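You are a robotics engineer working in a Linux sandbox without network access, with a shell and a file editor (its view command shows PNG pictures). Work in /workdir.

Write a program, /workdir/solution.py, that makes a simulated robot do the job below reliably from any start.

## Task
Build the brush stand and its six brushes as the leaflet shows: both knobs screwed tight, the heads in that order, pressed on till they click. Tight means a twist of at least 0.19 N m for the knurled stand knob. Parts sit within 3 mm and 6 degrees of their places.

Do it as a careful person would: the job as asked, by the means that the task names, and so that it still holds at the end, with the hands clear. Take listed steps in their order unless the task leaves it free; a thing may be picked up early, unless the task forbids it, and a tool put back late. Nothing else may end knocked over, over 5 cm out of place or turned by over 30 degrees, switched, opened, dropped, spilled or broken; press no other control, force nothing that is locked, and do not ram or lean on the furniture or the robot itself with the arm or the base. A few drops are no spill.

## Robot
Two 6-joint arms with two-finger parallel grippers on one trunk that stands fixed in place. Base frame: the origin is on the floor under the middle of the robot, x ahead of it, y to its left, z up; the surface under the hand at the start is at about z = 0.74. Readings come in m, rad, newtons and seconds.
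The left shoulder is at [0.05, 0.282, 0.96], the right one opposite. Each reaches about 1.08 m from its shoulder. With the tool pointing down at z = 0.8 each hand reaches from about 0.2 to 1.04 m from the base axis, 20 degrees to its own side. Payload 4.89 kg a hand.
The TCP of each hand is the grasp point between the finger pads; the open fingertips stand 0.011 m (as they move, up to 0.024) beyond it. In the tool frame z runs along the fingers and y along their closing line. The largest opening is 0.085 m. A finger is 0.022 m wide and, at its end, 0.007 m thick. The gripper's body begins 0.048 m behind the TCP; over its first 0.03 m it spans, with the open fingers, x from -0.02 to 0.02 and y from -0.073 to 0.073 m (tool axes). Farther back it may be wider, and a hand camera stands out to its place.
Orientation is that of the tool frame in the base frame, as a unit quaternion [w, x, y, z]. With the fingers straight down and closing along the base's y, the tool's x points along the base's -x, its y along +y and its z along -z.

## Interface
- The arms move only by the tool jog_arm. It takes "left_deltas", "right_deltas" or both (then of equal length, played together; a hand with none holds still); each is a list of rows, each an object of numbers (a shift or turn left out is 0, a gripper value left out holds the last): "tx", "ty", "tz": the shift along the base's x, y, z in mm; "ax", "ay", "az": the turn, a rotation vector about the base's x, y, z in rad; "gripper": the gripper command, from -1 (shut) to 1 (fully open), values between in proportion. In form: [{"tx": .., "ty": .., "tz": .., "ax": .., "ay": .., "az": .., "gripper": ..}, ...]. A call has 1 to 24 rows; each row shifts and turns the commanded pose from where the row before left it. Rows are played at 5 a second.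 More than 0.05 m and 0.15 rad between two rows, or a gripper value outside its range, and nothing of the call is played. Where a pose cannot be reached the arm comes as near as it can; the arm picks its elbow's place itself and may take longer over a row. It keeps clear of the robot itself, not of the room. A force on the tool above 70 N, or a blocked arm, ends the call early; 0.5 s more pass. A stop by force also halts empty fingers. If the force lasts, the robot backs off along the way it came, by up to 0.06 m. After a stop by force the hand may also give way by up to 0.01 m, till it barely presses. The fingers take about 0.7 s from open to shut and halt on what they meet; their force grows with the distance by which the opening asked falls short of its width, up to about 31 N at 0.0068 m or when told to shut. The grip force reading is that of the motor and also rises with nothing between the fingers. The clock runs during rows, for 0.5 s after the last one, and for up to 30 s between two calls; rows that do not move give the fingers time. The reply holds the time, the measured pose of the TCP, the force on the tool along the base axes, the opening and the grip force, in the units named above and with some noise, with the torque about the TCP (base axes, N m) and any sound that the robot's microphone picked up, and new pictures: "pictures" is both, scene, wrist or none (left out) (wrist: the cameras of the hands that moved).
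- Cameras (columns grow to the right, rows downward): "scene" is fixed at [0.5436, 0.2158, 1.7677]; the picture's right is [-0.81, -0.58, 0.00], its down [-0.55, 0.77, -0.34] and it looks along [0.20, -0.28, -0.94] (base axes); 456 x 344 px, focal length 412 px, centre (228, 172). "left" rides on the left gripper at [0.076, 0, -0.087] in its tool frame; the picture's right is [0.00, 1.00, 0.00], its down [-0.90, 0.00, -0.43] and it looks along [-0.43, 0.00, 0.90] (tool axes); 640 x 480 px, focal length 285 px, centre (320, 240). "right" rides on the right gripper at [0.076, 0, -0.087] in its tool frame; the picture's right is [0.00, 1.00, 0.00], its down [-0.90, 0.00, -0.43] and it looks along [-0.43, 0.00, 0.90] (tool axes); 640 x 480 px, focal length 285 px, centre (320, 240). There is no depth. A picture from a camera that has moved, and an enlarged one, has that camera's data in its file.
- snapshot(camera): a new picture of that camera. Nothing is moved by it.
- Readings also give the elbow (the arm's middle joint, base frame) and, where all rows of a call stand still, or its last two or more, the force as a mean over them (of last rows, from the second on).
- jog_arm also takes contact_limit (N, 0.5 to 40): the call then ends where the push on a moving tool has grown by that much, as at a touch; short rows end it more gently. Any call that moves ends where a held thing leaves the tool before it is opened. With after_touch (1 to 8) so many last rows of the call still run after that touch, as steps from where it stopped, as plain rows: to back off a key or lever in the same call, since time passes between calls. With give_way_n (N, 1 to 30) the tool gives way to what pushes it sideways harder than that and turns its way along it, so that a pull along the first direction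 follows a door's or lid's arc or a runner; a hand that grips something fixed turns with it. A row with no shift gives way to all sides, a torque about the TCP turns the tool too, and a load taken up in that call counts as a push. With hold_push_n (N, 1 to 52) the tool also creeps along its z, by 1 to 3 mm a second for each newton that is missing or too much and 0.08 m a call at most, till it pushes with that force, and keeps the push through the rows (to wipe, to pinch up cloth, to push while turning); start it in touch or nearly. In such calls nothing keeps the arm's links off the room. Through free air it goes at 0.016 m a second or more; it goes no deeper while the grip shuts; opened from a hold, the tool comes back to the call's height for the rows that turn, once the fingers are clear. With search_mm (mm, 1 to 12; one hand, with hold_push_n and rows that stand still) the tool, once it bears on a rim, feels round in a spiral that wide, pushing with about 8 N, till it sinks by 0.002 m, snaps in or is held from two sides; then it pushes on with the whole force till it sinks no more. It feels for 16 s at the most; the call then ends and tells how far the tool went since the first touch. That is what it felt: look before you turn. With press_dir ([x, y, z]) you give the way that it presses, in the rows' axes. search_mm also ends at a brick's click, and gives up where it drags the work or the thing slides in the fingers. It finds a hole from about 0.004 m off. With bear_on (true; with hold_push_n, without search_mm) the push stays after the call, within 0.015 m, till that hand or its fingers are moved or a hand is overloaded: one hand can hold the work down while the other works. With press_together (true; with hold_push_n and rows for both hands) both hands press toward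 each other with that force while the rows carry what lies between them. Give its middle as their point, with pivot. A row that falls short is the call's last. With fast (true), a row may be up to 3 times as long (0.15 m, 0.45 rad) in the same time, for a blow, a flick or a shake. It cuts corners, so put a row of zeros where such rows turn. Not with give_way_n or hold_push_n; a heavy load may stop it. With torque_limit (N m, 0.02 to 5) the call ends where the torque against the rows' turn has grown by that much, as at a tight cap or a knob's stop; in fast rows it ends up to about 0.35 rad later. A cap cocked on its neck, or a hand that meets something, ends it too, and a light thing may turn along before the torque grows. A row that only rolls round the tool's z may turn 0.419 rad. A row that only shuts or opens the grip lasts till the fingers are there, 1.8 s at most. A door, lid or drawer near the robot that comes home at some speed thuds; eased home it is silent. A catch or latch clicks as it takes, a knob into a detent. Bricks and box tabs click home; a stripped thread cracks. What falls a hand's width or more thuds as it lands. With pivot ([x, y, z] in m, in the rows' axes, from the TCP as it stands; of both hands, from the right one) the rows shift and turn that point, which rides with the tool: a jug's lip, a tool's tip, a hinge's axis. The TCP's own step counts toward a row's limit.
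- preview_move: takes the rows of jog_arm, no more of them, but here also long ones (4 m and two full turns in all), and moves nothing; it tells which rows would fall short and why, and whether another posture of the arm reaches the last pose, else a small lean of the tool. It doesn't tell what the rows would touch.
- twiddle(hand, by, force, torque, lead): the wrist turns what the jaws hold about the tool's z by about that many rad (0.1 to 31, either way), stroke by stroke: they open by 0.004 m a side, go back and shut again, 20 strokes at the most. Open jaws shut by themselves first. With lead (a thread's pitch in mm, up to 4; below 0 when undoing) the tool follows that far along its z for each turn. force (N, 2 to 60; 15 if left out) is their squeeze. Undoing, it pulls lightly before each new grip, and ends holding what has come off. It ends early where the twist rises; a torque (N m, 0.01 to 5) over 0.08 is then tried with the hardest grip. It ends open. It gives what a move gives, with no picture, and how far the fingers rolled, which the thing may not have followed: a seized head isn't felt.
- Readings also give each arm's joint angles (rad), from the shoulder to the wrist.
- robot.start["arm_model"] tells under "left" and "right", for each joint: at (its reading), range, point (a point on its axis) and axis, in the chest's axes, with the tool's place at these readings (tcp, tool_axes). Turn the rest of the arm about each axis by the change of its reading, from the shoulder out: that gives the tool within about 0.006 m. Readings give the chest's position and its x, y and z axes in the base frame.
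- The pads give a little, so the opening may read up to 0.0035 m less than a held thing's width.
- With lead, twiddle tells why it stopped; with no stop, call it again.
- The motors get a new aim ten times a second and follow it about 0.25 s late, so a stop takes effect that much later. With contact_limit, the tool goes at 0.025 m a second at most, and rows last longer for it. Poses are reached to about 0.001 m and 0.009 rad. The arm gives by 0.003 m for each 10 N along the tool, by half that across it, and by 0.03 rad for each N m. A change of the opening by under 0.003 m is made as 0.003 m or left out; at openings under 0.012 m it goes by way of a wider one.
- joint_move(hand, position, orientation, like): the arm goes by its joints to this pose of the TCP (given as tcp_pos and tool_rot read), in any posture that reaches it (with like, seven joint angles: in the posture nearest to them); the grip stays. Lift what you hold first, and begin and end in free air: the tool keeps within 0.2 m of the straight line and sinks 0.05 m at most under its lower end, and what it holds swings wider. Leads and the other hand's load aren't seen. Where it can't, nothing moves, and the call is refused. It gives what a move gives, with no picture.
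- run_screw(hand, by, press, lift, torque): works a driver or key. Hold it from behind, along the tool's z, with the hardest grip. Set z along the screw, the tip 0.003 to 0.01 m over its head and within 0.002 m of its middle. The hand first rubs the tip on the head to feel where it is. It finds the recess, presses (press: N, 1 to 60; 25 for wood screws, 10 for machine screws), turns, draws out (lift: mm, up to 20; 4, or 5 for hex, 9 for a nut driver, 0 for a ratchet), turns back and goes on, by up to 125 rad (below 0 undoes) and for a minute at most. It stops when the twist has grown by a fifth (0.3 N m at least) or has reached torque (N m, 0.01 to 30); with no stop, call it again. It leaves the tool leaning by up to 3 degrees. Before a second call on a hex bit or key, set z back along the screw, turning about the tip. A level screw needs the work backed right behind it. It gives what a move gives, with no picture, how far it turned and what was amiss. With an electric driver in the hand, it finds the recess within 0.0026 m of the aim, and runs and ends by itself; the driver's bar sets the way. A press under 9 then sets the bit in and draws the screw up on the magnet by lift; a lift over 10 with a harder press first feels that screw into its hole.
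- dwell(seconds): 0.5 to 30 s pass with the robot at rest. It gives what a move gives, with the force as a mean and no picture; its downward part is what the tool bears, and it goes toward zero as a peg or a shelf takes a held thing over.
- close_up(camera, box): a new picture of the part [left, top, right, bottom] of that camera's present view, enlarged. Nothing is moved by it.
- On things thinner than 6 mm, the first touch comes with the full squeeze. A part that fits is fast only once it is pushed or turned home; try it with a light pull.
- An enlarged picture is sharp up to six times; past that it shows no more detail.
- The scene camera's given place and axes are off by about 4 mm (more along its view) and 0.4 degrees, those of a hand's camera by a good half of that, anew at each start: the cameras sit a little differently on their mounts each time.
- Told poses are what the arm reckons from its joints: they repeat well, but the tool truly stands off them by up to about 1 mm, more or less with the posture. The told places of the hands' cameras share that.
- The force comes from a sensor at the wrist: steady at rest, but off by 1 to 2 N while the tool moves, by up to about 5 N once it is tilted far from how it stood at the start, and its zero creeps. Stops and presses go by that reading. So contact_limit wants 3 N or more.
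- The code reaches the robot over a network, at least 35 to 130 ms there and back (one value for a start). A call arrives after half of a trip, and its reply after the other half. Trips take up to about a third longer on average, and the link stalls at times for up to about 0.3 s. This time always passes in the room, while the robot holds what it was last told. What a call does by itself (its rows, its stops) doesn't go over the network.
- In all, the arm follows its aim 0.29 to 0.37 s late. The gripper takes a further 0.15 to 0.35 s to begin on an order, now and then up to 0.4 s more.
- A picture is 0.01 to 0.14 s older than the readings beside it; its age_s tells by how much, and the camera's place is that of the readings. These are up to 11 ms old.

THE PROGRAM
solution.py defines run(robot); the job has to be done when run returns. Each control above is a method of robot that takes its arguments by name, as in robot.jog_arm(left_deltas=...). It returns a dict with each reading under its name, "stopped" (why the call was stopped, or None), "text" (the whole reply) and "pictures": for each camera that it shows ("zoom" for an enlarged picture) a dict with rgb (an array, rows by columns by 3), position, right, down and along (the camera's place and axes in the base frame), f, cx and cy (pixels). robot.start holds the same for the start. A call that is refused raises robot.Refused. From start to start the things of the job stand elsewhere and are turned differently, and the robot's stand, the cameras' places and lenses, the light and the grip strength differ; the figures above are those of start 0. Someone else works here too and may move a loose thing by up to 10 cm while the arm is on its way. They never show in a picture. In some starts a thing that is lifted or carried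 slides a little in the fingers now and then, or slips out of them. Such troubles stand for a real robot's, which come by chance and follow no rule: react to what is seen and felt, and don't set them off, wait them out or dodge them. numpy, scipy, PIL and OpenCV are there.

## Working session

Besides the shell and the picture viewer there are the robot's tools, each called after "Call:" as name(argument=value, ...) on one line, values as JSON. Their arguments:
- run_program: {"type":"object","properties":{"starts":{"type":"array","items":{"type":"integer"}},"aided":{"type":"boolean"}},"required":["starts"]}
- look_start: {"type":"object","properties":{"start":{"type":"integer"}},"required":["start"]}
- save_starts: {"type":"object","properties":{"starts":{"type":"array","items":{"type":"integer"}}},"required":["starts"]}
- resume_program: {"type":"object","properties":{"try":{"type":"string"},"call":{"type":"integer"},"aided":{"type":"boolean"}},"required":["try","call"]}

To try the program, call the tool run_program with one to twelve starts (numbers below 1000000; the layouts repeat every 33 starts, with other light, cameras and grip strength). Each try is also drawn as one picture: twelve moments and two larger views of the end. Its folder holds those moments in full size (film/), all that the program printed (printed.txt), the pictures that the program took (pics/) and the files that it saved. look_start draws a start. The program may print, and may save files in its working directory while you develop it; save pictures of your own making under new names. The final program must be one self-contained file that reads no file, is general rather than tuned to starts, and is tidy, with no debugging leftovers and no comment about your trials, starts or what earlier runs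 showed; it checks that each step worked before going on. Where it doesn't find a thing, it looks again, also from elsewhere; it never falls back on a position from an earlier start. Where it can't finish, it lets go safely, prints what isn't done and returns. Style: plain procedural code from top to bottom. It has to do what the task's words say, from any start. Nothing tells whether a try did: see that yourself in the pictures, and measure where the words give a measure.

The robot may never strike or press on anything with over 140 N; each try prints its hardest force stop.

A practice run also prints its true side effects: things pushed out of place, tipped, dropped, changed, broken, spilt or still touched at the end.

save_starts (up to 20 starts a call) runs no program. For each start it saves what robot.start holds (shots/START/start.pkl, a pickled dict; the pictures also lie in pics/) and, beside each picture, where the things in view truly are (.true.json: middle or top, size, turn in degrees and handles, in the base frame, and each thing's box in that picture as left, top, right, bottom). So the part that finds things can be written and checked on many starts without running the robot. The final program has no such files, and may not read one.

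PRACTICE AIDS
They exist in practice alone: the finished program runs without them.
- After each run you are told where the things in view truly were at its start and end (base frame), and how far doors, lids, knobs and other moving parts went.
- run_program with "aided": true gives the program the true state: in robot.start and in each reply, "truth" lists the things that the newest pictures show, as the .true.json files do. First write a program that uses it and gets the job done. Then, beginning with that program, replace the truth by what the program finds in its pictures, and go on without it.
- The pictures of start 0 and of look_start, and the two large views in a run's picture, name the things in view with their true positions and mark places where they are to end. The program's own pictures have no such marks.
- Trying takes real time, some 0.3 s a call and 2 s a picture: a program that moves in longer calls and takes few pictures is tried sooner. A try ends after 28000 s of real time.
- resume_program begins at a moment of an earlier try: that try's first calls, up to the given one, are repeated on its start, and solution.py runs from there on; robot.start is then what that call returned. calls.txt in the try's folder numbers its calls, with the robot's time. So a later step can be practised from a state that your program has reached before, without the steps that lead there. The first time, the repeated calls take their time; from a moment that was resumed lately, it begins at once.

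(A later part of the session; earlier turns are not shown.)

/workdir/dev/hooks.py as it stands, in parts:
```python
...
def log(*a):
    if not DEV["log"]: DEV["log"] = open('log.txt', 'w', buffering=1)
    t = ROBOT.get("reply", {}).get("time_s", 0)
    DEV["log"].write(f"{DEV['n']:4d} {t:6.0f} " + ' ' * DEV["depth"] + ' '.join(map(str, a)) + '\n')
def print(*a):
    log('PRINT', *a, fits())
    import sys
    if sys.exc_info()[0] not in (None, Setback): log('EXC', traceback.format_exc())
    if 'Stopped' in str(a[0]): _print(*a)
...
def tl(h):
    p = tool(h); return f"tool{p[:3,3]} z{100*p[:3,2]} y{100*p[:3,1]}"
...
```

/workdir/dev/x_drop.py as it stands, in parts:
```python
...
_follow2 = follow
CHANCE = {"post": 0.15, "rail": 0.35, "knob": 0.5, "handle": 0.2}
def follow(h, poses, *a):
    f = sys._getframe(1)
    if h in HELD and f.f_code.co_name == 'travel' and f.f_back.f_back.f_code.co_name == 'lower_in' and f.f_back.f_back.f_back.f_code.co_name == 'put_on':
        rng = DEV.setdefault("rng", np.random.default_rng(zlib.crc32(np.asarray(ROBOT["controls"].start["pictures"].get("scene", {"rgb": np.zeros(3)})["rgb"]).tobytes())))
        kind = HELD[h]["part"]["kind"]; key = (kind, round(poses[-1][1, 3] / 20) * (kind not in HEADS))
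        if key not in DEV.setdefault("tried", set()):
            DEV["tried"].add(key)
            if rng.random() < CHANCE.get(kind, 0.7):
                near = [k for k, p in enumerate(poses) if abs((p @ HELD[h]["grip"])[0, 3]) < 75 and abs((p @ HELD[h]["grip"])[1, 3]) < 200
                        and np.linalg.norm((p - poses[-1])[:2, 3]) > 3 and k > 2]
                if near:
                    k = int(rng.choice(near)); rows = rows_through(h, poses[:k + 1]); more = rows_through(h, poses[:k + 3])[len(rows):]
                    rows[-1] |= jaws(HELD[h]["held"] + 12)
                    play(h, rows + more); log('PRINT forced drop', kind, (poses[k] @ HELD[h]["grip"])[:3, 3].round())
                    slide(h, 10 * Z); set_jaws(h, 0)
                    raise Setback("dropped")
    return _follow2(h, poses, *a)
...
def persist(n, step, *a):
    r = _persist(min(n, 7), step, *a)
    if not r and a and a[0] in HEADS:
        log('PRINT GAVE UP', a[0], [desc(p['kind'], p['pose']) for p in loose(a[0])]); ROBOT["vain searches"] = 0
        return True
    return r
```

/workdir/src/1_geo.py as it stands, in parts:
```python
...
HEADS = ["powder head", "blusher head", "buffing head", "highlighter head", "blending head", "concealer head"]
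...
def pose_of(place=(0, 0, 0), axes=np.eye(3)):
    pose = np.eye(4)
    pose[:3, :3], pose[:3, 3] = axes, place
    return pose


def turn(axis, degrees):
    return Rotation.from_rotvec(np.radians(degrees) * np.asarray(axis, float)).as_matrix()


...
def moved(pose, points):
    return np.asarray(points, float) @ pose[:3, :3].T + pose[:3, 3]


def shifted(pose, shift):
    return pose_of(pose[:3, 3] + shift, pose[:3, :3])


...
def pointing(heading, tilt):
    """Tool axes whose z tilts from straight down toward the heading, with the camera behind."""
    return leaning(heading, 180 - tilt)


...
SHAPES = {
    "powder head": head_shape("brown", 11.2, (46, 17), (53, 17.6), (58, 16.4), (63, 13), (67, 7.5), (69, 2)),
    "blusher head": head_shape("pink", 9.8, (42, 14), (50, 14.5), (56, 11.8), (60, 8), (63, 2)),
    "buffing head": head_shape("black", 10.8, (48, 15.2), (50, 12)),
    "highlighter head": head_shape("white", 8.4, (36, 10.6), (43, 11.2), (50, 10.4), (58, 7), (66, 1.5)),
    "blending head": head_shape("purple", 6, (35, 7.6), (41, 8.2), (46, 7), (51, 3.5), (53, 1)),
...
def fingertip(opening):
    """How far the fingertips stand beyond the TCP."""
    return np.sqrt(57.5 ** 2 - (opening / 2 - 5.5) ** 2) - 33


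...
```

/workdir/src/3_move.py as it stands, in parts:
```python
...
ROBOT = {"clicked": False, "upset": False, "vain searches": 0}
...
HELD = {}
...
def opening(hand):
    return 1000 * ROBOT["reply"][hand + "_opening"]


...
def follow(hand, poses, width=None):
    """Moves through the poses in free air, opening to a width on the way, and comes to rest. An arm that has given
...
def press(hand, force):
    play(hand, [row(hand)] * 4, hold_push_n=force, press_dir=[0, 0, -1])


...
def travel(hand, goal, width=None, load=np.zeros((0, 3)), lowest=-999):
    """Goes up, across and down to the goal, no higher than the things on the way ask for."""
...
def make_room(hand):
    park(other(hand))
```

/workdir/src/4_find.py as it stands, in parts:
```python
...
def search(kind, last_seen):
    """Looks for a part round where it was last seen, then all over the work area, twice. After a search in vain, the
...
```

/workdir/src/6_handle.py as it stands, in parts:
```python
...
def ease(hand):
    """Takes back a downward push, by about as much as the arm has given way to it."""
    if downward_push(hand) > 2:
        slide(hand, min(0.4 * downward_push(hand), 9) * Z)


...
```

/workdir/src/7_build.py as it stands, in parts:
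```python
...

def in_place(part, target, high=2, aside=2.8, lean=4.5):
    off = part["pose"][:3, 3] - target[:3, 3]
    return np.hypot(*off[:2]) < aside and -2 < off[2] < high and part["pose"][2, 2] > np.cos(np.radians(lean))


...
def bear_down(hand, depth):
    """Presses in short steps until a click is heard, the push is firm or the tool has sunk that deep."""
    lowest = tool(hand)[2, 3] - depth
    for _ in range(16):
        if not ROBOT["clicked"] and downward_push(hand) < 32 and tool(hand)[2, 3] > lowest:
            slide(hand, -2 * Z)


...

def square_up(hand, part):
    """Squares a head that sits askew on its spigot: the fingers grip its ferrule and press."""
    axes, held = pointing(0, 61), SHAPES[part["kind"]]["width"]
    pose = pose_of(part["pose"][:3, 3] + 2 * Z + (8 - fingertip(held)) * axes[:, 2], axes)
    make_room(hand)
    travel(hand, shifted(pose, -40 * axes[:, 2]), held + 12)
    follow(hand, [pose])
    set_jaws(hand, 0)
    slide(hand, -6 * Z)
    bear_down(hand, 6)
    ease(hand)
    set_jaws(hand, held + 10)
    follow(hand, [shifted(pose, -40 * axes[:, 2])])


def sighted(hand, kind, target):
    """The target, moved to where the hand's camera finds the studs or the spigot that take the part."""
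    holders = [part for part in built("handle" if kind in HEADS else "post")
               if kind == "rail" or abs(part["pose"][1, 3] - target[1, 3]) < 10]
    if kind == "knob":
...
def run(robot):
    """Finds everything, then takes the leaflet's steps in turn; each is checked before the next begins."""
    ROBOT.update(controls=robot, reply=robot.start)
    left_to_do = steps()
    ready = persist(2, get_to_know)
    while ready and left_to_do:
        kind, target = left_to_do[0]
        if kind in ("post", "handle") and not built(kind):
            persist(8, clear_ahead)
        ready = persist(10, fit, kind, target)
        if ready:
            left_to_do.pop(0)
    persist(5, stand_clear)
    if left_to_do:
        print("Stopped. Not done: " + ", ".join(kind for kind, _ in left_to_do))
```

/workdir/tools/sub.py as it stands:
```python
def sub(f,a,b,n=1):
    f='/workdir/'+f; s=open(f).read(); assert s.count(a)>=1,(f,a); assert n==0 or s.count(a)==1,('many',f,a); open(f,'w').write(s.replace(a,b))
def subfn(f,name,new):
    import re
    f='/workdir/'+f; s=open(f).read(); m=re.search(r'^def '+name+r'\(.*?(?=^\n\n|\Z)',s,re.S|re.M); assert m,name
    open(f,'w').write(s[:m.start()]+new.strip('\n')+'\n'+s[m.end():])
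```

```bash
cd /workdir && cat > /tmp/h.py <<'EOF'
import glob,re,sys,numpy as np
np.set_printoptions(precision=1,suppress=True,linewidth=200)
rows=[]
for f in sorted(sum([glob.glob(f'/workdir/runs/{b}_start*/log.txt') for b in sys.argv[1:]],[])):
    L=open(f).read().split('\n')
    for i,l in enumerate(L):
        if 'click_on -> True' in l:
            m=next((x for x in L[i+1:i+4] if 'inspect' in x),None)
            if not m: continue
            g=re.search(r'-> (\w+) (\w+) head (\w+) ([\d.]+) \[(.*?)\] h(-?\d+) l([\d.]+)',m); p=np.array(g[5].split(),float); h=np.radians(float(g[6])); le=float(g[7])
            j=max(k for k in range(i) if 'press ->' in L[k]); F=np.array(re.search(r'F\[(.*?)\]',L[j])[1].split(),float)
            s=max(k for k in range(i) if 'sighted' in L[k] or 'fit ' in L[k]); sg=re.search(r'\[(.*?)\]',L[s]); sx=float(sg[1].split()[0]) if sg else np.nan
            px=float(re.search(r'\[(.*?)\]',L[j])[1].split()[0]); c=np.array(re.search(r'\[(.*?)\]',l)[1].split(),float)
            sd=[k for k in range(s,i) if ' side ' in L[k]]; sw=float(re.search(r'swing(\S+)',L[sd[-1]])[1]) if sd else 0; dz=float(re.findall(r'\[(.*?)\]',L[sd[-1]])[-1].split()[2]) if sd else 0
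            rows.append((f.split('/')[3][-4:],g[2][:4],g[1][0],le*np.cos(h),le*np.sin(h),le,p[0],p[2],px-sx,c[0]-sx,c[2],F[0],sw,len(sd),dz))
R=np.array([r[3:] for r in rows]); K=np.array([r[1] for r in rows])
print('n leanx leany lean x z pressdx clickdx clickz Fx swing nside dz')
for k in 'powd blus buff high blen conc'.split(): print(k,(K==k).sum(),np.nanmean(R[K==k],0),'sd',np.nanstd(R[K==k],0)[:3])
print(np.percentile(R[:,2],[50,75,90,95,99]))
for r in rows:
    if r[5]>3.5: print(r[:3],np.array(r[3:]))
ok=~np.isnan(R).any(1); print(np.corrcoef(R[ok].T)[0].round(2)*10)
EOF
python3 /tmp/h.py 045 047
```

```text
n leanx leany lean x z pressdx clickdx clickz Fx swing nside dz
powd 24 [ 0.9 -0.3  1.2  0.1 85.1 -0.1  0.  82.2 -0.   0.2  1.1  0.2] sd [1.  1.4 1.6]
blus 23 [ 0.1  0.1  0.5  0.  85.  -0.1 -0.  83.9 -0.4  0.1  1.1  0.3] sd [0.5 0.4 0.4]
buff 24 [ 0.5 -0.1  0.9  0.1 85.1 -0.  -0.1 83.2 -0.   0.3  1.   0.4] sd [0.8 0.3 0.6]
high 24 [-0.1 -0.1  0.7 -0.  85.3 -0.2 -0.1 85.   0.   0.2  1.1  0.6] sd [0.8 0.3 0.5]
blen 24 [-1.  -0.   1.8  0.  85.3  0.   0.  85.1  0.5  0.9  1.1  0.4] sd [1.6 0.9 1.1]
conc 24 [-0.6 -0.   2.   0.1 85.4  0.  -0.1 85.   0.3  0.6  1.1  0.5] sd [1.5 1.4 0.9]
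[0.9 1.7 2.3 2.6 5.8]
('t991', 'blen', 'r') [ 6.4 -0.3  6.4 -0.3 86.  -0.2 -0.2 81.5  1.6  0.7  1.   1.4]
('t991', 'conc', 'r') [ 4.9 -0.7  4.9  0.6 85.9  0.5  0.3 83.8  1.2  0.8  1.   0.1]
('t996', 'powd', 'l') [ 4.5 -6.7  8.1  0.9 86.1  0.5  1.  80.9 -3.  -0.8  2.   0.1]
[10.  -2.1  2.4  0.2  0.2 -0.6  0.3 -5.3 -0.7 -2.2 -0.5  0.9]
```

```bash
cd /workdir && python3 - <<'EOF'
exec(open('/workdir/tools/sub.py').read())
subfn('src/7_build.py','square_up','''
def square_up(hand, part):
    """Squares a head that sits askew on its spigot: the fingers grip its ferrule, turn it upright and press."""
    held, swing = SHAPES[part["kind"]]["width"], np.clip(1.3 * np.degrees(part["pose"][0, 2]), -12, 12)
    pivot = pose_of(moved(part["pose"], 6 * Z))
    axes = pointing(0, 58 + swing / 2)
    grip = pose_of((8 - fingertip(held)) * axes[:, 2] - 4 * Z, axes)
    askew = pivot @ pose_of(axes=turn(Y, swing)) @ grip
    make_room(hand)
    travel(hand, shifted(askew, -40 * askew[:3, 2]), held + 12)
    follow(hand, [askew])
    set_jaws(hand, 0)
    follow(hand, [pivot @ grip])
    slide(hand, -6 * Z)
    bear_down(hand, 6)
    ease(hand)
    set_jaws(hand, held + 10)
    follow(hand, [shifted(pivot @ grip, -40 * axes[:, 2])])
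''')
EOF
cat > dev/x_sq.py <<'EOF'

_sj = set_jaws
def set_jaws(h, w):
    import sys
    if sys._getframe(1).f_code.co_name == 'square_up': log('  jaws', round(w), tl(h), np.array(ROBOT['reply'][h+'_wrist_force']), 1000*np.array(ROBOT['reply'][h+'_wrist_torque']))
    _sj(h, w)
_sl2 = slide
def slide(h, s):
    import sys
    if sys._getframe(1).f_code.co_name == 'square_up': log('  before press', tl(h), np.array(ROBOT['reply'][h+'_wrist_force']), 1000*np.array(ROBOT['reply'][h+'_wrist_torque']), opening(h))
    _sl2(h, s)
EOF
tools/build.sh resume 047_start991 758 dev/x_sq.py
```

```text
resume at 758 blending head -66.0
```

Call:
resume_program(try="047_start991", call=758)

```text
start 991: the program ran to its end; ended at 1841 s after 86 calls; force stops 0; side effects: none; picture: runs/048_start991/film.png
truly, at the start (base frame, m): brush rail middle [0.921, 0.05, 0.772], turned -90.0 degrees; square stand post middle [0.886, -0.202, 0.794], turned -90.0 degrees; square stand post middle [0.886, -0.258, 0.794], turned -90.0 degrees; brush handle middle [0.766, 0.36, 0.81], turned -90.0 degrees; brush handle middle [0.766, 0.3, 0.81], turned -90.0 degrees; brush handle middle [0.826, 0.36, 0.81], turned -90.0 degrees; brush handle middle [0.826, 0.3, 0.81], turned -90.0 degrees; brush handle middle [0.886, 0.36, 0.81], turned -90.0 degrees; brush handle middle [0.886, 0.3, 0.81], turned -90.0 degrees; knurled stand knob middle [0.825, -0.293, 0.767], turned 134.0 degrees; knurled stand knob middle [0.605, -0.129, 0.753], turned -88.0 degrees; powder brush head middle [0.602, -0.016, 0.766], turned 153.0 degrees; blusher brush head middle [0.833, 0.437, 0.752], turned 109.0 degrees; buffing brush head middle [0.64, -0.196, 0.769], turned 64.0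 degrees; highlighter brush head middle [0.688, 0.359, 0.769], turned 165.0 degrees; blending brush head middle [0.728, -0.264, 0.766], turned 37.0 degrees
truly, at the end (base frame, m): brush rail middle [0.816, 0.05, 0.827], turned -90.0 degrees; square stand post middle [0.816, -0.105, 0.804], turned -92.0 degrees; brush handle middle [0.816, -0.016, 0.82], turned -122.0 degrees; brush handle middle [0.816, -0.061, 0.821], turned -109.0 degrees; brush handle middle [0.816, 0.072, 0.82], turned -92.0 degrees; brush handle middle [0.816, 0.028, 0.82], turned -95.0 degrees; brush handle middle [0.817, 0.16, 0.82], turned -87.0 degrees; brush handle middle [0.816, 0.116, 0.82], turned -91.0 degrees; knurled stand knob middle [0.816, 0.205, 0.84], turned 76.0 degrees; knurled stand knob middle [0.816, -0.105, 0.84], turned -29.0 degrees; powder brush head middle [0.817, 0.16, 0.898], turned 175.0 degrees; blusher brush head middle [0.816, 0.116, 0.895], turned 84.0 degrees; buffing brush head middle [0.816, 0.072, 0.889], turned 148.0 degrees; highlighter brush head middle [0.816, 0.028, 0.896], turned 168.0 degrees; blending brush head middle [0.816, -0.016, 0.89], turned 144.0 degrees; concealer brush head middle [0.816, -0.062, 0.886], turned -104.0 degrees
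```

```bash
cd /workdir; cut -c1-200 runs/048_start991/log.txt | grep -v "recover\|fit ->\|plan_"
```

```text
 759   1655 fit blending head y-66 ======
 759   1655  square_up right
 761   1658     jaws 0 tool[-13.7 -67.1  98.1] z[ 81.    0.4 -58.6] y[ -0.3 100.    0.3] [ 0.6  2.8 -2.5] [-230. -260. -290.]
 763   1661     before press tool[-14.3 -66.5  96. ] z[ 88.3  -0.  -46.9] y[ -0.2 100.   -0.4] [ 0.9  2.7 -1.8] [-180. -350. -310.] 15.6
 765   1663     jaws 26 tool[-14.3 -65.9  95.3] z[ 88.5   0.  -46.5] y[ -0.2 100.   -0.4] [0.5 2.9 2.6] [-200. -520. -340.]
 773   1674  inspect -> right blending head True 0.91 [ -0.1 -66.   85.2] h-129 l0.5 
 773   1674 fit concealer head y-110 ======
 778   1688  inspect -> left concealer head True 0.97 [-78.4 -52.1 -11. ] h82 l94.5 
 778   1688  get_at concealer head
 783   1711   inspect -> right concealer head True 0.97 [-78.9 -51.6 -10.7] h82 l94.7 
 789   1730   grasp -> 0.91[0.5 0.1 0. ]0.3 open16.0 tool[-82.3 -51.1   9.6] z[ 17.5  -1.8 -98.4] y[-97.7  12.3 -17.6] 
 790   1731   STOP jog_arm stopped in row 3 (right hand): the held thing left the tool; the commanded pose is now the measured one | 
 790   1731 PRINT Setback: the right hand was stopped: stopped in row 3 (right hand): the held thing left the tool; the commanded pose is now the measured one 
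 794   1738  inspect -> right concealer head True 0.95 [-86.5 -65.6 -11.2] h70 l94.2 
 794   1738 fit concealer head y-110 ======
 794   1738  get_at concealer head
 799   1763   grasp -> 0.92[-0.2  0.4  0. ]0.0 open16.0 tool[-88.  -60.4  10.3] z[ 16.6  -4.6 -98.5] y[-92.8  33.1 -17.2] 
 801   1764   grip  0.79[ 0.  -0.   0.8]0.0 
 805   1773   set_down -> concealer head [-179.1  -64.5  -12.1] h0 l84.9 for [-178.9  -64.8  -11.3] h0 l85.0 
 805   1773 fit concealer head y-110 ======
 810   1784  inspect -> left concealer head True 0.88 [-178.1  -69.   -10.6] h1 l95.2 
 814   1791   inspect -> left handle True 0.92 [  -0.1 -111.2  -10.6] h65 l0.3 
 814   1791  sighted -> [   0.1 -110.7   85. ] h0 l0.0 
 819   1800  grasp -> 0.83[ 0.3 -0.3 -0. ]0.1 open15.6 tool[-162.1  -67.9    9.4] z[-42.4  -1.2 -90.6] y[ -1.8 100.   -0.4] 
 821   1802  grip  0.58[ 0.  -0.6  0.5]0.0 
 823   1808  grip  0.54[ 0.  -0.2  0.8]0.0 
 827   1816  side concealer head ['0.90', '0.90'] [-0.4 -0.   0.9] swing1.4
 832   1823  press -> [   0.5 -110.9   89.3] h-177 l0.8 F[-0.9  2.   8.6] open15.6 
 834   1825    HEARD heard: snap
 834   1825  click_on -> True [   0.2 -111.2   85.5] h-177 l0.8 open15.6 
 843   1838  inspect -> left concealer head True 0.87 [   0.7 -111.4   85.4] h-154 l2.2 
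 844   1841 END
```

```bash
cd /workdir; awk '$1>=246 && $1<=335' runs/047_start999/log.txt | cut -c1-170 | grep -v "recover\|fit ->\|=====" ; echo; awk '$1>=628 && $1<=690' runs/047_start1007/log.txt | cut -c1-170 | grep -v "recover\|fit ->\|====="; python3 tools/ev.py 047_start999 3 0.55 276 284 297
```

```text
 251    555  inspect -> right knob True 0.84 [   0.1 -155.5   52.9] h0 l0.0 
 251    555  plan_fitting -> ['left', 'right'] None 
 255    563  inspect -> right knob True 1.00 [ -87.9 -402.2  -20. ] h0 l180.0 
 255    563  plan_fitting -> ['right'] None 
 255    563  plan_fitting -> ['left'] None 
 255    563  get_at knob
 255    563   plan_shifting -> knob ['left', 'right'] right cost0.4 tcp[-12.4   0.   -8.4] tilt135 held25.5 w34 
 255    563   plan_shifting -> knob ['right'] right cost0.4 tcp[-12.4   0.   -8.4] tilt135 held25.5 w34 
 257    567 PRINT Setback: the knob seems to have moved 0.00[ 0. -0.  0.]0.0
 259    572  plan_fitting -> ['left', 'right'] None 
 263    578  inspect -> right knob False 0.00 [ -87.9 -402.2  -20. ] h0 l180.0 
 263    578  search knob [ -87.9 -402.2  -29. ]
 270    582  search -> ['[-152.2 -435.4  -38. ] h152 l5.2'] 
 270    582 PRINT Setback: the knob was not where it had been 
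 270    582  plan_fitting -> ['left', 'right'] None 
 274    594  inspect -> right knob True 1.00 [-153.6 -434.3  -20. ] h0 l180.0 
 274    594  plan_fitting -> ['right'] None 
 274    594  plan_fitting -> ['left'] None 
 274    594  get_at knob
 274    594   plan_shifting -> knob ['left', 'right'] right cost0.4 tcp[-12.4   0.   -8.4] tilt135 held25.5 w40 
 274    594   plan_shifting -> knob ['right'] right cost0.4 tcp[-12.4   0.   -8.4] tilt135 held25.5 w40 
 276    599 PRINT Setback: the knob seems to have moved 0.32[-0.5 -0.1  0. ]0.0
 278    604  plan_fitting -> ['left', 'right'] None 
 282    611  inspect -> right knob True 1.00 [-153.6 -434.2  -20. ] h0 l180.0 
 282    611  plan_fitting -> ['right'] None 
 282    611  plan_fitting -> ['left'] None 
 282    611  get_at knob
 282    611   plan_shifting -> knob ['left', 'right'] right cost0.4 tcp[-12.4   0.   -8.4] tilt135 held25.5 w40 
 282    611   plan_shifting -> knob ['right'] right cost0.4 tcp[-12.4   0.   -8.4] tilt135 held25.5 w40 
 284    618 PRINT Setback: the knob seems to have moved 0.29[-0.8 -0.   0. ]0.0
 286    622  plan_fitting -> ['left', 'right'] None 
 290    629  inspect -> right knob True 1.00 [-153.7 -434.3  -20. ] h0 l180.0 
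 290    629  plan_fitting -> ['right'] None 
 290    629  plan_fitting -> ['left'] None 
 290    629  get_at knob
 290    629   plan_shifting -> knob ['left', 'right'] right cost0.4 tcp[-12.4   0.   -8.4] tilt135 held25.5 w40 
 290    629   plan_shifting -> knob ['right'] right cost0.4 tcp[-12.4   0.   -8.4] tilt135 held25.5 w40 
 295    643   grasp -> 0.39[-0.5  0.1  0. ]0.0 open25.3 tool[-141.5 -434.5  -11.2] z[-70.4   0.1 -71. ] y[ -0.4 100.    0.6] 
 297    644   grip  0.23[-0.  -0.2 -9.9]0.0 
 297    644 PRINT Setback: the knob does not seem to sit well in the fingers 
 302    659  set_down -> knob [-171.3 -204.7   -6.4] h-45 l90.1 for [-171.4 -203.6   -6.3] h-45 l90.0 
 302    659  plan_fitting -> ['left', 'right'] None 
 307    670  inspect -> right knob True 0.99 [-169.8 -202.1   -7.3] h-45 l87.8 
 307    670  plan_fitting -> ['right'] None 
 307    670  plan_fitting -> ['left'] None 
 307    670  get_at knob
 307    670   plan_shifting -> knob ['left', 'right'] right cost0.2 tcp[-13.1   0.   27.1] tilt45 held25.5 w40 
 307    670   plan_shifting -> knob ['right'] right cost0.2 tcp[-13.1   0.   27.1] tilt45 held25.5 w40 
 313    686   grasp -> 0.80[-0.3  0.4  0. ]0.1 open26.0 tool[-150.8 -220.6    7.1] z[-47.4  48.4 -73.6] y[71.3 70.1  0.1] 
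 315    687   grip  0.56[-0.4 -0.4  3.2]0.0 
 319    697   set_down -> knob [-164.5 -149.8  -20. ] h0 l0.0 for [-165. -150.  -19.] h0 l0.0 
 324    710  inspect -> left knob True 0.99 [-164.  -150.4  -20. ] h0 l0.0 
 324    710  plan_fitting -> ['left'] left cost0.2 tcp[-0.  0. 29.] tilt0 held25.5 w40 
 328    718   inspect -> left stud True 0.96 [  0.1 154.6  52.9] h1 l0.2 
 328    718  sighted -> [  0.1 154.6  53. ] h0 l0.0 
 333    730  grasp -> 0.97[-0.9 -0.1  0. ]0.0 open25.6 tool[-163.5 -150.7    8.7] z[   0.2    0.4 -100. ] y[  0.2 100.    0.4] 
 335    731  grip CHANGED 0.84[-0.  -0.1 -2.4]0.0 [-164.  -150.2   22.7] h-90 l0.2

 631   1387  inspect -> left highlighter head True 0.92 [-132.1  339.6  -12.1] h18 l84.4 
 631   1387  plan_fitting -> ['left'] left cost0.2 tcp[-19.1  -0.   10.5] tilt66 held15.8 w30 
 635   1394   inspect -> left handle True 0.94 [  0.1 -21.9 -10.8] h30 l0.2 
 635   1394  sighted -> [  0.3 -21.8  85. ] h0 l0.0 
 640   1406  grasp -> 0.89[ 0.2 -0.  -0. ]0.1 open16.0 tool[-123.8  342.3    8.7] z[-30.3  -9.7 -94.8] y[-30.5  95.2  -0. ] 
 642   1407  grip  0.19[-0.   0.1  1.8]0.0 
 642   1407 PRINT Setback: the highlighter head does not seem to sit well in the fingers 
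 644   1414   STOP jog_arm stopped in row 7 (left hand): the held thing left the tool; the commanded pose is now the measured one | 
 644   1414   SHORT left [ -23.1 -106.6  -55.3] tool[-141.9  261.3   84.7] z[-17.2 -19.4 -96.6] y[-76.9  63.9   0.8] reach60
 644   1414 PRINT Setback: the left hand was stopped: stopped in row 7 (left hand): the held thing left the tool; the commanded pose is now the measured one 
 648   1422  inspect -> left highlighter head True 0.70 [-142.8  241.8  -12.1] h59 l84.3 
 648   1422  plan_fitting -> ['left'] left cost0.4 tcp[-19.1  -0.   10.5] tilt66 held15.8 w30 
 652   1430   inspect -> left handle True 0.93 [  0.  -21.9 -10.6] h22 l0.2 
 652   1430  sighted -> [  0.3 -21.8  85. ] h0 l0.0 
 657   1441  grasp -> 0.91[ 0.1 -0.4 -0. ]0.2 open16.0 tool[-138.6  249.3    8.6] z[-16.1 -27.2 -94.9] y[-85.8  51.4  -0.2] 
 659   1442  grip  0.17[ 0.2 -0.1  1.1]0.0 
 659   1442 PRINT Setback: the highlighter head does not seem to sit well in the fingers 
 665   1456  set_down -> highlighter head [-164.6  145.7  -12.1] h90 l84.7 for [-165.   145.7  -11.3] h90 l85.0 
 669   1463  inspect -> left highlighter head True 0.86 [-165.2  145.5  -11.8] h90 l85.4 
 669   1463  plan_fitting -> ['left'] left cost0.6 tcp[-19.1  -0.   10.5] tilt66 held15.8 w30 
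 673   1470   inspect -> left handle True 0.93 [ -0.  -22.  -10.7] h13 l0.2 
 673   1470  sighted -> [  0.3 -21.9  85. ] h0 l0.0 
 678   1480  grasp -> 0.82[ 0.2 -0.1 -0. ]0.6 open16.0 tool[-165.6  154.5    7.4] z[  0.5 -33.  -94.4] y[-100.    -0.4   -0.3] 
 680   1481  grip  0.49[0.1 0.  0.8]0.0 
 683   1490  grip  0.31[ 0.  -0.1  1.3]0.0 
 687   1498  side highlighter head ['0.77', '0.77'] [0.4 0.  0.7] swing0.1
```

View /workdir/v/m.png

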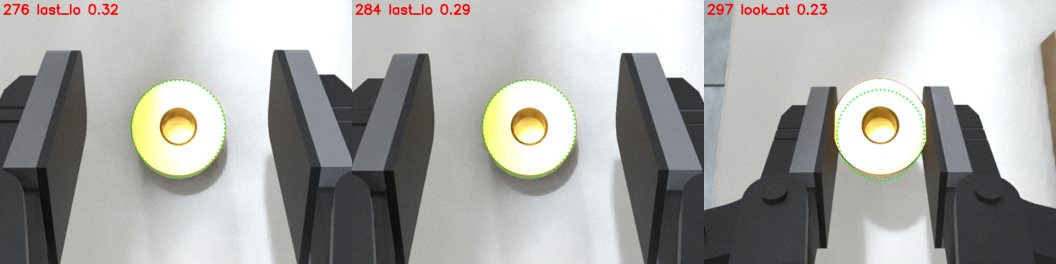

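```bash
cd /workdir && python3 - <<'EOF'
exec(open('/workdir/tools/sub.py').read())
sub('src/7_build.py','ready = persist(10, fit, kind, target)','ready = persist(16, fit, kind, target)')
sub('src/7_build.py','aside=2.8, lean=4.5','aside=2.8, lean=4')
sub('dev/x_drop.py','CHANCE = {"post": 0.15, "rail": 0.35, "knob": 0.5, "handle": 0.2}','CHANCE = {"post": 0.2, "rail": 0.0, "knob": 0.4, "handle": 0.12}')
sub('dev/x_drop.py','CHANCE.get(kind, 0.7)','CHANCE.get(kind, 0.6)')
sub('dev/x_drop.py','''[0, 3]) < 75 and abs((p @ HELD[h]["grip"])[1, 3]) < 200''','''[0, 3]) < 120 and abs((p @ HELD[h]["grip"])[1, 3]) < 260''')
sub('dev/x_drop.py','if not r and a and a[0] in HEADS:','if not r and a and a[0] in HEADS + ["knob"]:')
EOF
tools/build.sh dev dev/x_drop.py
```

```text
(no output)
```

Call:
run_program(starts=[1013,1015,1016,1017,1018,1019,1020,1021])

```text
start 1013: the program ran to its end; ended at 2217 s after 1180 calls; force stops 0; side effects: none; picture: runs/049_start1013/film.png
truly, at the start (base frame, m): brush rail middle [0.921, -0.1, 0.772], turned -90.0 degrees; square stand post middle [0.886, -0.352, 0.794], turned -90.0 degrees; square stand post middle [0.886, -0.408, 0.794], turned -90.0 degrees; brush handle middle [0.766, 0.21, 0.81], turned -90.0 degrees; brush handle middle [0.766, 0.15, 0.81], turned -90.0 degrees; brush handle middle [0.826, 0.21, 0.81], turned -90.0 degrees; brush handle middle [0.826, 0.15, 0.81], turned -90.0 degrees; brush handle middle [0.886, 0.21, 0.81], turned -90.0 degrees; brush handle middle [0.886, 0.15, 0.81], turned -90.0 degrees; knurled stand knob middle [0.73, -0.37, 0.767], turned 32.0 degrees; knurled stand knob middle [0.618, -0.176, 0.767], turned 161.0 degrees; powder brush head middle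 [0.629, -0.042, 0.772], turned -39.0 degrees; blusher brush head middle [0.837, 0.378, 0.752], turned -67.0 degrees; buffing brush head middle [0.777, -0.336, 0.769], turned 119.0 degrees; highlighter brush head middle [0.715, -0.226, 0.769], turned -7.0 degrees; blending brush head middle [0.638, 0.019, 0.766], turned 69.0 degrees
truly, at the end (base frame, m): brush rail middle [0.815, -0.101, 0.827], turned -90.0 degrees; square stand post middle [0.816, 0.055, 0.804], turned -93.0 degrees; square stand post middle [0.816, -0.255, 0.804], turned -92.0 degrees; brush handle middle [0.816, 0.01, 0.82], turned -108.0 degrees; brush handle middle [0.816, -0.21, 0.82], turned -101.0 degrees; brush handle middle [0.816, -0.122, 0.82], turned -94.0 degrees; brush handle middle [0.816, -0.166, 0.82], turned -88.0 degrees; brush handle middle [0.816, -0.034, 0.82], turned -90.0 degrees; brush handle middle [0.816, -0.078, 0.82], turned -101.0 degrees; knurled stand knob middle [0.816, -0.255, 0.84], turned 16.0 degrees; knurled stand knob middle [0.816, 0.055, 0.84], turned 144.0 degrees; powder brush head middle [0.816, 0.01, 0.898], turned 44.0 degrees; blusher brush head middle [0.816, -0.034, 0.895], turned 51.0 degrees; buffing brush head middle [0.816, -0.078, 0.889], turned 146.0 degrees; highlighter brush head middle [0.816, -0.122, 0.897], turned 153.0 degrees; blending brush head middle [0.815, -0.167, 0.89], turned 46.0 degrees

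start 1015: the program ran to its end; ended at 1279 s after 608 calls; force stops 0; side effects: none; picture: runs/049_start1015/film.png
truly, at the start (base frame, m): brush rail middle [0.921, -0.1, 0.772], turned -90.0 degrees; square stand post middle [0.886, -0.352, 0.794], turned -90.0 degrees; square stand post middle [0.886, -0.408, 0.794], turned -90.0 degrees; brush handle middle [0.766, 0.21, 0.81], turned -90.0 degrees; brush handle middle [0.766, 0.15, 0.81], turned -90.0 degrees; brush handle middle [0.826, 0.21, 0.81], turned -90.0 degrees; brush handle middle [0.826, 0.15, 0.81], turned -90.0 degrees; brush handle middle [0.886, 0.21, 0.81], turned -90.0 degrees; brush handle middle [0.886, 0.15, 0.81], turned -90.0 degrees; knurled stand knob middle [0.707, -0.138, 0.767], turned 6.0 degrees; knurled stand knob middle [0.658, -0.282, 0.767], turned 28.0 degrees; powder brush head middle [0.7, -0.43, 0.773], turned -81.0 degrees; blusher brush head middle [0.694, 0.151, 0.77], turned -61.0 degrees; buffing brush head middle [0.633, -0.049, 0.77], turned -67.0 degrees; highlighter brush head middle [0.582, -0.302, 0.751], turned -33.0 degrees; blending brush head middle [0.637, -0.092, 0.766], turned 44.0 degrees
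truly, at the end (base frame, m): brush rail middle [0.816, -0.1, 0.827], turned -90.0 degrees; brush handle middle [0.816, -0.166, 0.82], turned -92.0 degrees; brush handle middle [0.816, -0.21, 0.82], turned -103.0 degrees; brush handle middle [0.817, -0.078, 0.82], turned -145.0 degrees; brush handle middle [0.816, -0.122, 0.82], turned -94.0 degrees; brush handle middle [0.968, -0.018, 0.747], turned -5.0 degrees; brush handle middle [0.816, -0.034, 0.82], turned -85.0 degrees; knurled stand knob middle [0.816, -0.255, 0.84], turned -5.0 degrees; knurled stand knob middle [0.816, 0.055, 0.84], turned 8.0 degrees; powder brush head middle [0.696, -0.431, 0.772], turned -135.0 degrees; blusher brush head middle [0.691, 0.149, 0.77], turned -124.0 degrees; buffing brush head middle [0.636, -0.048, 0.769], turned -5.0 degrees; highlighter brush head middle [0.582, -0.302, 0.751], turned -33.0 degrees; blending brush head middle [0.638, -0.09, 0.766], turned 43.0 degrees; concealer brush head middle [0.934, 0.171, 0.765], turned -76.0 degrees; purple pyjama shorts middle [0.94, 0.486, 0.773], its own corners (two of the hem, then the upper outer ends) [[0.894, 0.496, 0.741], [0.903, 0.367, 0.741], [1.007, 0.368, 0.746], [1.033, 0.516, 0.742]], the middle of its top edge [0.96, 0.41, 0.741], 18% lying open
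Stopped. Not done: handle, powder head, blusher head, buffing head, highlighter head, blending head, concealer head

start 1016: the program ran to its end; ended at 1727 s after 923 calls; force stops 0; side effects: none; picture: runs/049_start1016/film.png
truly, at the start (base frame, m): brush rail middle [0.921, 0.0, 0.772], turned -90.0 degrees; square stand post middle [0.886, -0.252, 0.794], turned -90.0 degrees; square stand post middle [0.886, -0.308, 0.794], turned -90.0 degrees; brush handle middle [0.766, 0.31, 0.81], turned -90.0 degrees; brush handle middle [0.766, 0.25, 0.81], turned -90.0 degrees; brush handle middle [0.826, 0.31, 0.81], turned -90.0 degrees; brush handle middle [0.826, 0.25, 0.81], turned -90.0 degrees; brush handle middle [0.886, 0.31, 0.81], turned -90.0 degrees; brush handle middle [0.886, 0.25, 0.81], turned -90.0 degrees; knurled stand knob middle [0.69, -0.27, 0.767], turned 119.0 degrees; knurled stand knob middle [0.936, -0.244, 0.767], turned 119.0 degrees; powder brush head middle [0.672, 0.282, 0.773], turned 114.0 degrees; blusher brush head middle [1.011, 0.391, 0.752], turned -154.0 degrees; buffing brush head middle [0.933, -0.359, 0.768], turned -35.0 degrees; highlighter brush head middle [0.822, -0.217, 0.769], turned -104.0 degrees; blending brush head middle [0.651, -0.021, 0.766], turned 48.0 degrees
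truly, at the end (base frame, m): brush rail middle [0.816, -0.001, 0.827], turned -90.0 degrees; square stand post middle [0.816, 0.155, 0.804], turned -93.0 degrees; square stand post middle [0.816, -0.155, 0.804], turned -92.0 degrees; brush handle middle [0.816, -0.066, 0.82], turned -110.0 degrees; brush handle middle [0.816, -0.11, 0.82], turned -104.0 degrees; brush handle middle [0.816, 0.022, 0.82], turned -87.0 degrees; brush handle middle [0.816, -0.022, 0.82], turned 55.0 degrees; brush handle middle [0.816, 0.11, 0.82], turned -87.0 degrees; brush handle middle [0.816, 0.066, 0.82], turned -94.0 degrees; knurled stand knob middle [0.816, -0.155, 0.84], turned 90.0 degrees; knurled stand knob middle [0.816, 0.155, 0.84], turned 31.0 degrees; powder brush head middle [0.816, 0.11, 0.898], turned 164.0 degrees; blusher brush head middle [0.816, 0.066, 0.894], turned -152.0 degrees; buffing brush head middle [0.816, 0.022, 0.889], turned -126.0 degrees; highlighter brush head middle [0.816, -0.022, 0.896], turned -167.0 degrees; blending brush head middle [0.815, -0.066, 0.89], turned -120.0 degrees

start 1017: the program ran to its end; ended at 1193 s after 580 calls; force stops 0; side effects: bs buffing on the floor; picture: runs/049_start1017/film.png
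truly, at the start (base frame, m): brush rail middle [0.921, 0.1, 0.772], turned -90.0 degrees; square stand post middle [0.886, -0.152, 0.794], turned -90.0 degrees; square stand post middle [0.886, -0.208, 0.794], turned -90.0 degrees; brush handle middle [0.766, 0.41, 0.81], turned -90.0 degrees; brush handle middle [0.766, 0.35, 0.81], turned -90.0 degrees; brush handle middle [0.826, 0.41, 0.81], turned -90.0 degrees; brush handle middle [0.826, 0.35, 0.81], turned -90.0 degrees; brush handle middle [0.886, 0.41, 0.81], turned -90.0 degrees; brush handle middle [0.886, 0.35, 0.81], turned -90.0 degrees; knurled stand knob middle [0.714, 0.153, 0.767], turned -81.0 degrees; knurled stand knob middle [0.678, -0.057, 0.767], turned -10.0 degrees; powder brush head middle [0.755, -0.14, 0.772], turned -1.0 degrees; blusher brush head middle [0.764, 0.454, 0.77], turned 153.0 degrees; buffing brush head middle [0.594, -0.057, 0.76], turned 158.0 degrees; highlighter brush head middle [0.643, 0.04, 0.769], turned 92.0 degrees; blending brush head middle [0.913, -0.241, 0.766], turned 82.0 degrees
truly, at the end (base frame, m): brush rail middle [0.816, 0.1, 0.827], turned -90.0 degrees; square stand post middle [0.816, -0.055, 0.804], turned -92.0 degrees; brush handle middle [0.816, 0.034, 0.821], turned -124.0 degrees; brush handle middle [0.816, -0.01, 0.82], turned -122.0 degrees; brush handle middle [0.826, 0.41, 0.81], turned -90.0 degrees; brush handle middle [0.816, 0.103, 0.838], turned -4.0 degrees; brush handle middle [0.886, 0.41, 0.81], turned -90.0 degrees; brush handle middle [0.886, 0.35, 0.81], turned -90.0 degrees; knurled stand knob middle [0.816, 0.255, 0.84], turned -133.0 degrees; knurled stand knob middle [0.816, -0.055, 0.84], turned 62.0 degrees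; powder brush head middle [0.755, -0.14, 0.772], turned -1.0 degrees; blusher brush head middle [0.764, 0.453, 0.77], turned 153.0 degrees; buffing brush head middle [0.184, -0.148, 0.011], turned 121.0 degrees; highlighter brush head middle [0.643, 0.04, 0.769], turned 92.0 degrees; blending brush head middle [0.913, -0.24, 0.766], turned 83.0 degrees; concealer brush head middle [0.639, 0.177, 0.765], turned 55.0 degrees
Stopped. Not done: handle, handle, handle, handle, powder head, blusher head, buffing head, highlighter head, blending head, concealer head

start 1018: the program ran to its end; ended at 1220 s after 514 calls; force stops 0; side effects: none; picture: runs/049_start1018/film.png
truly, at the start (base frame, m): brush rail middle [0.921, 0.0, 0.772], turned -90.0 degrees; square stand post middle [0.886, -0.252, 0.794], turned -90.0 degrees; square stand post middle [0.886, -0.308, 0.794], turned -90.0 degrees; brush handle middle [0.766, 0.31, 0.81], turned -90.0 degrees; brush handle middle [0.766, 0.25, 0.81], turned -90.0 degrees; brush handle middle [0.826, 0.31, 0.81], turned -90.0 degrees; brush handle middle [0.826, 0.25, 0.81], turned -90.0 degrees; brush handle middle [0.886, 0.31, 0.81], turned -90.0 degrees; brush handle middle [0.886, 0.25, 0.81], turned -90.0 degrees; knurled stand knob middle [0.713, 0.01, 0.767], turned 83.0 degrees; knurled stand knob middle [0.692, -0.32, 0.767], turned 96.0 degrees; powder brush head middle [0.668, -0.2, 0.772], turned 151.0 degrees; blusher brush head middle [0.875, 0.451, 0.752], turned 41.0 degrees; buffing brush head middle [0.807, -0.417, 0.751], turned -57.0 degrees; highlighter brush head middle [0.628, 0.026, 0.769], turned 117.0 degrees; blending brush head middle [0.644, -0.251, 0.766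], turned 172.0 degrees
truly, at the end (base frame, m): brush rail middle [0.816, 0.0, 0.827], turned -90.0 degrees; square stand post middle [0.816, 0.155, 0.804], turned -93.0 degrees; square stand post middle [0.816, -0.155, 0.804], turned -92.0 degrees; brush handle middle [0.816, -0.066, 0.82], turned -114.0 degrees; brush handle middle [0.816, -0.11, 0.82], turned -102.0 degrees; brush handle middle [0.816, 0.022, 0.82], turned -86.0 degrees; brush handle middle [0.816, -0.022, 0.82], turned -92.0 degrees; brush handle middle [0.882, 0.098, 0.765], turned 23.0 degrees; brush handle middle [0.816, 0.066, 0.82], turned -94.0 degrees; knurled stand knob middle [0.816, -0.155, 0.84], turned 68.0 degrees; knurled stand knob middle [0.816, 0.155, 0.84], turned 74.0 degrees; powder brush head middle [0.668, -0.199, 0.772], turned 154.0 degrees; blusher brush head middle [0.875, 0.451, 0.752], turned 41.0 degrees; buffing brush head middle [0.807, -0.417, 0.751], turned -57.0 degrees; highlighter brush head middle [0.628, 0.026, 0.769], turned 117.0 degrees; blending brush head middle [0.644, -0.251, 0.766], turned 172.0 degrees
Stopped. Not done: handle, powder head, blusher head, buffing head, highlighter head, blending head, concealer head

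start 1019: the program ran to its end; ended at 195 s after 168 calls; force stops 0; side effects: none; picture: runs/049_start1019/film.png
truly, at the start (base frame, m): brush rail middle [0.921, -0.1, 0.772], turned -90.0 degrees; square stand post middle [0.886, -0.352, 0.794], turned -90.0 degrees; square stand post middle [0.886, -0.408, 0.794], turned -90.0 degrees; brush handle middle [0.766, 0.21, 0.81], turned -90.0 degrees; brush handle middle [0.766, 0.15, 0.81], turned -90.0 degrees; brush handle middle [0.826, 0.21, 0.81], turned -90.0 degrees; brush handle middle [0.826, 0.15, 0.81], turned -90.0 degrees; brush handle middle [0.886, 0.21, 0.81], turned -90.0 degrees; brush handle middle [0.886, 0.15, 0.81], turned -90.0 degrees; knurled stand knob middle [0.631, -0.297, 0.767], turned -71.0 degrees; knurled stand knob middle [0.926, -0.489, 0.753], turned -2.0 degrees; powder brush head middle [0.638, 0.014, 0.773], turned 108.0 degrees; blusher brush head middle [0.64, -0.164, 0.77], turned -27.0 degrees; buffing brush head middle [0.798, -0.365, 0.769], turned -24.0 degrees; highlighter brush head middle [0.706, 0.037, 0.769], turned -64.0 degrees; blending brush head middle [0.651, -0.241, 0.766], turned 69.0 degrees
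truly, at the end (base frame, m): brush rail middle [0.921, -0.1, 0.772], turned -90.0 degrees; square stand post middle [0.883, -0.204, 0.766], turned 168.0 degrees; square stand post middle [0.886, -0.408, 0.794], turned -90.0 degrees; brush handle middle [0.766, 0.21, 0.81], turned -90.0 degrees; brush handle middle [0.766, 0.15, 0.81], turned -90.0 degrees; brush handle middle [0.826, 0.21, 0.81], turned -90.0 degrees; brush handle middle [0.826, 0.15, 0.81], turned -90.0 degrees; brush handle middle [0.886, 0.21, 0.81], turned -90.0 degrees; brush handle middle [0.886, 0.15, 0.81], turned -90.0 degrees; knurled stand knob middle [0.631, -0.297, 0.767], turned -71.0 degrees; knurled stand knob middle [0.926, -0.489, 0.753], turned -2.0 degrees; powder brush head middle [0.638, 0.014, 0.773], turned 109.0 degrees; blusher brush head middle [0.64, -0.164, 0.77], turned -27.0 degrees; buffing brush head middle [0.798, -0.365, 0.769], turned -24.0 degrees; highlighter brush head middle [0.706, 0.037, 0.769], turned -64.0 degrees; blending brush head middle [0.651, -0.241, 0.766], turned 69.0 degrees
Stopped. Not done: post, post, rail, knob, knob, handle, handle, handle, handle, handle, handle, powder head, blusher head, buffing head, highlighter head, blending head, concealer head

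start 1020: the program ran to its end; ended at 302 s after 218 calls; force stops 0; side effects: none; picture: runs/049_start1020/film.png
truly, at the start (base frame, m): brush rail middle [0.921, -0.1, 0.772], turned -90.0 degrees; square stand post middle [0.886, -0.352, 0.794], turned -90.0 degrees; square stand post middle [0.886, -0.408, 0.794], turned -90.0 degrees; brush handle middle [0.766, 0.21, 0.81], turned -90.0 degrees; brush handle middle [0.766, 0.15, 0.81], turned -90.0 degrees; brush handle middle [0.826, 0.21, 0.81], turned -90.0 degrees; brush handle middle [0.826, 0.15, 0.81], turned -90.0 degrees; brush handle middle [0.886, 0.21, 0.81], turned -90.0 degrees; brush handle middle [0.886, 0.15, 0.81], turned -90.0 degrees; knurled stand knob middle [0.69, -0.243, 0.767], turned -71.0 degrees; knurled stand knob middle [0.874, -0.456, 0.767], turned 35.0 degrees; powder brush head middle [0.722, 0.121, 0.773], turned 118.0 degrees; blusher brush head middle [0.919, 0.288, 0.762], turned 57.0 degrees; buffing brush head middle [0.7, -0.445, 0.769], turned -97.0 degrees; highlighter brush head middle [0.632, -0.18, 0.768], turned 98.0 degrees; blending brush head middle [0.718, -0.176, 0.766], turned -1.0 degrees
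truly, at the end (base frame, m): brush rail middle [0.921, -0.1, 0.772], turned -90.0 degrees; square stand post middle [0.651, 0.008, 0.766], turned 74.0 degrees; square stand post middle [0.886, -0.408, 0.794], turned -90.0 degrees; brush handle middle [0.766, 0.21, 0.81], turned -90.0 degrees; brush handle middle [0.766, 0.15, 0.81], turned -90.0 degrees; brush handle middle [0.826, 0.21, 0.81], turned -90.0 degrees; brush handle middle [0.826, 0.15, 0.81], turned -90.0 degrees; brush handle middle [0.886, 0.21, 0.81], turned -90.0 degrees; brush handle middle [0.886, 0.15, 0.81], turned -90.0 degrees; knurled stand knob middle [0.69, -0.243, 0.767], turned -71.0 degrees; knurled stand knob middle [0.874, -0.456, 0.767], turned 35.0 degrees; powder brush head middle [0.719, 0.121, 0.772], turned 146.0 degrees; blusher brush head middle [0.919, 0.288, 0.762], turned 57.0 degrees; buffing brush head middle [0.7, -0.445, 0.769], turned -97.0 degrees; highlighter brush head middle [0.632, -0.18, 0.768], turned 98.0 degrees; blending brush head middle [0.718, -0.176, 0.766], turned -1.0 degrees
Stopped. Not done: post, post, rail, knob, knob, handle, handle, handle, handle, handle, handle, powder head, blusher head, buffing head, highlighter head, blending head, concealer head

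start 1021: the program ran to its end; ended at 3122 s after 1702 calls; force stops 0; side effects: bs powder on the floor; picture: runs/049_start1021/film.png
truly, at the start (base frame, m): brush rail middle [0.921, 0.0, 0.772], turned -90.0 degrees; square stand post middle [0.886, -0.252, 0.794], turned -90.0 degrees; square stand post middle [0.886, -0.308, 0.794], turned -90.0 degrees; brush handle middle [0.766, 0.31, 0.81], turned -90.0 degrees; brush handle middle [0.766, 0.25, 0.81], turned -90.0 degrees; brush handle middle [0.826, 0.31, 0.81], turned -90.0 degrees; brush handle middle [0.826, 0.25, 0.81], turned -90.0 degrees; brush handle middle [0.886, 0.31, 0.81], turned -90.0 degrees; brush handle middle [0.886, 0.25, 0.81], turned -90.0 degrees; knurled stand knob middle [0.928, -0.245, 0.767], turned -168.0 degrees; knurled stand knob middle [0.601, -0.213, 0.749], turned -172.0 degrees; powder brush head middle [0.72, -0.264, 0.773], turned -8.0 degrees; blusher brush head middle [0.639, -0.077, 0.77], turned -51.0 degrees; buffing brush head middle [0.844, -0.23, 0.769], turned -110.0 degrees; highlighter brush head middle [0.932, 0.207, 0.769], turned 23.0 degrees; blending brush head middle [0.668, 0.176, 0.766], turned -49.0 degrees
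truly, at the end (base frame, m): brush rail middle [0.816, 0.0, 0.827], turned -90.0 degrees; square stand post middle [0.816, 0.155, 0.804], turned -93.0 degrees; square stand post middle [0.816, -0.155, 0.804], turned -92.0 degrees; brush handle middle [0.816, -0.066, 0.82], turned -115.0 degrees; brush handle middle [0.816, -0.11, 0.82], turned -106.0 degrees; brush handle middle [0.816, 0.022, 0.82], turned -91.0 degrees; brush handle middle [0.816, -0.022, 0.82], turned -83.0 degrees; brush handle middle [0.816, 0.11, 0.82], turned -86.0 degrees; brush handle middle [0.816, 0.066, 0.82], turned -86.0 degrees; knurled stand knob middle [0.816, 0.155, 0.84], turned 137.0 degrees; knurled stand knob middle [0.816, -0.155, 0.84], turned -107.0 degrees; powder brush head middle [0.447, -0.052, 0.014], turned 2.0 degrees; blusher brush head middle [0.816, 0.066, 0.895], turned 165.0 degrees; buffing brush head middle [0.816, 0.022, 0.888], turned 164.0 degrees; highlighter brush head middle [0.816, -0.022, 0.896], turned 127.0 degrees; blending brush head middle [0.816, -0.066, 0.89], turned -55.0 degrees
```

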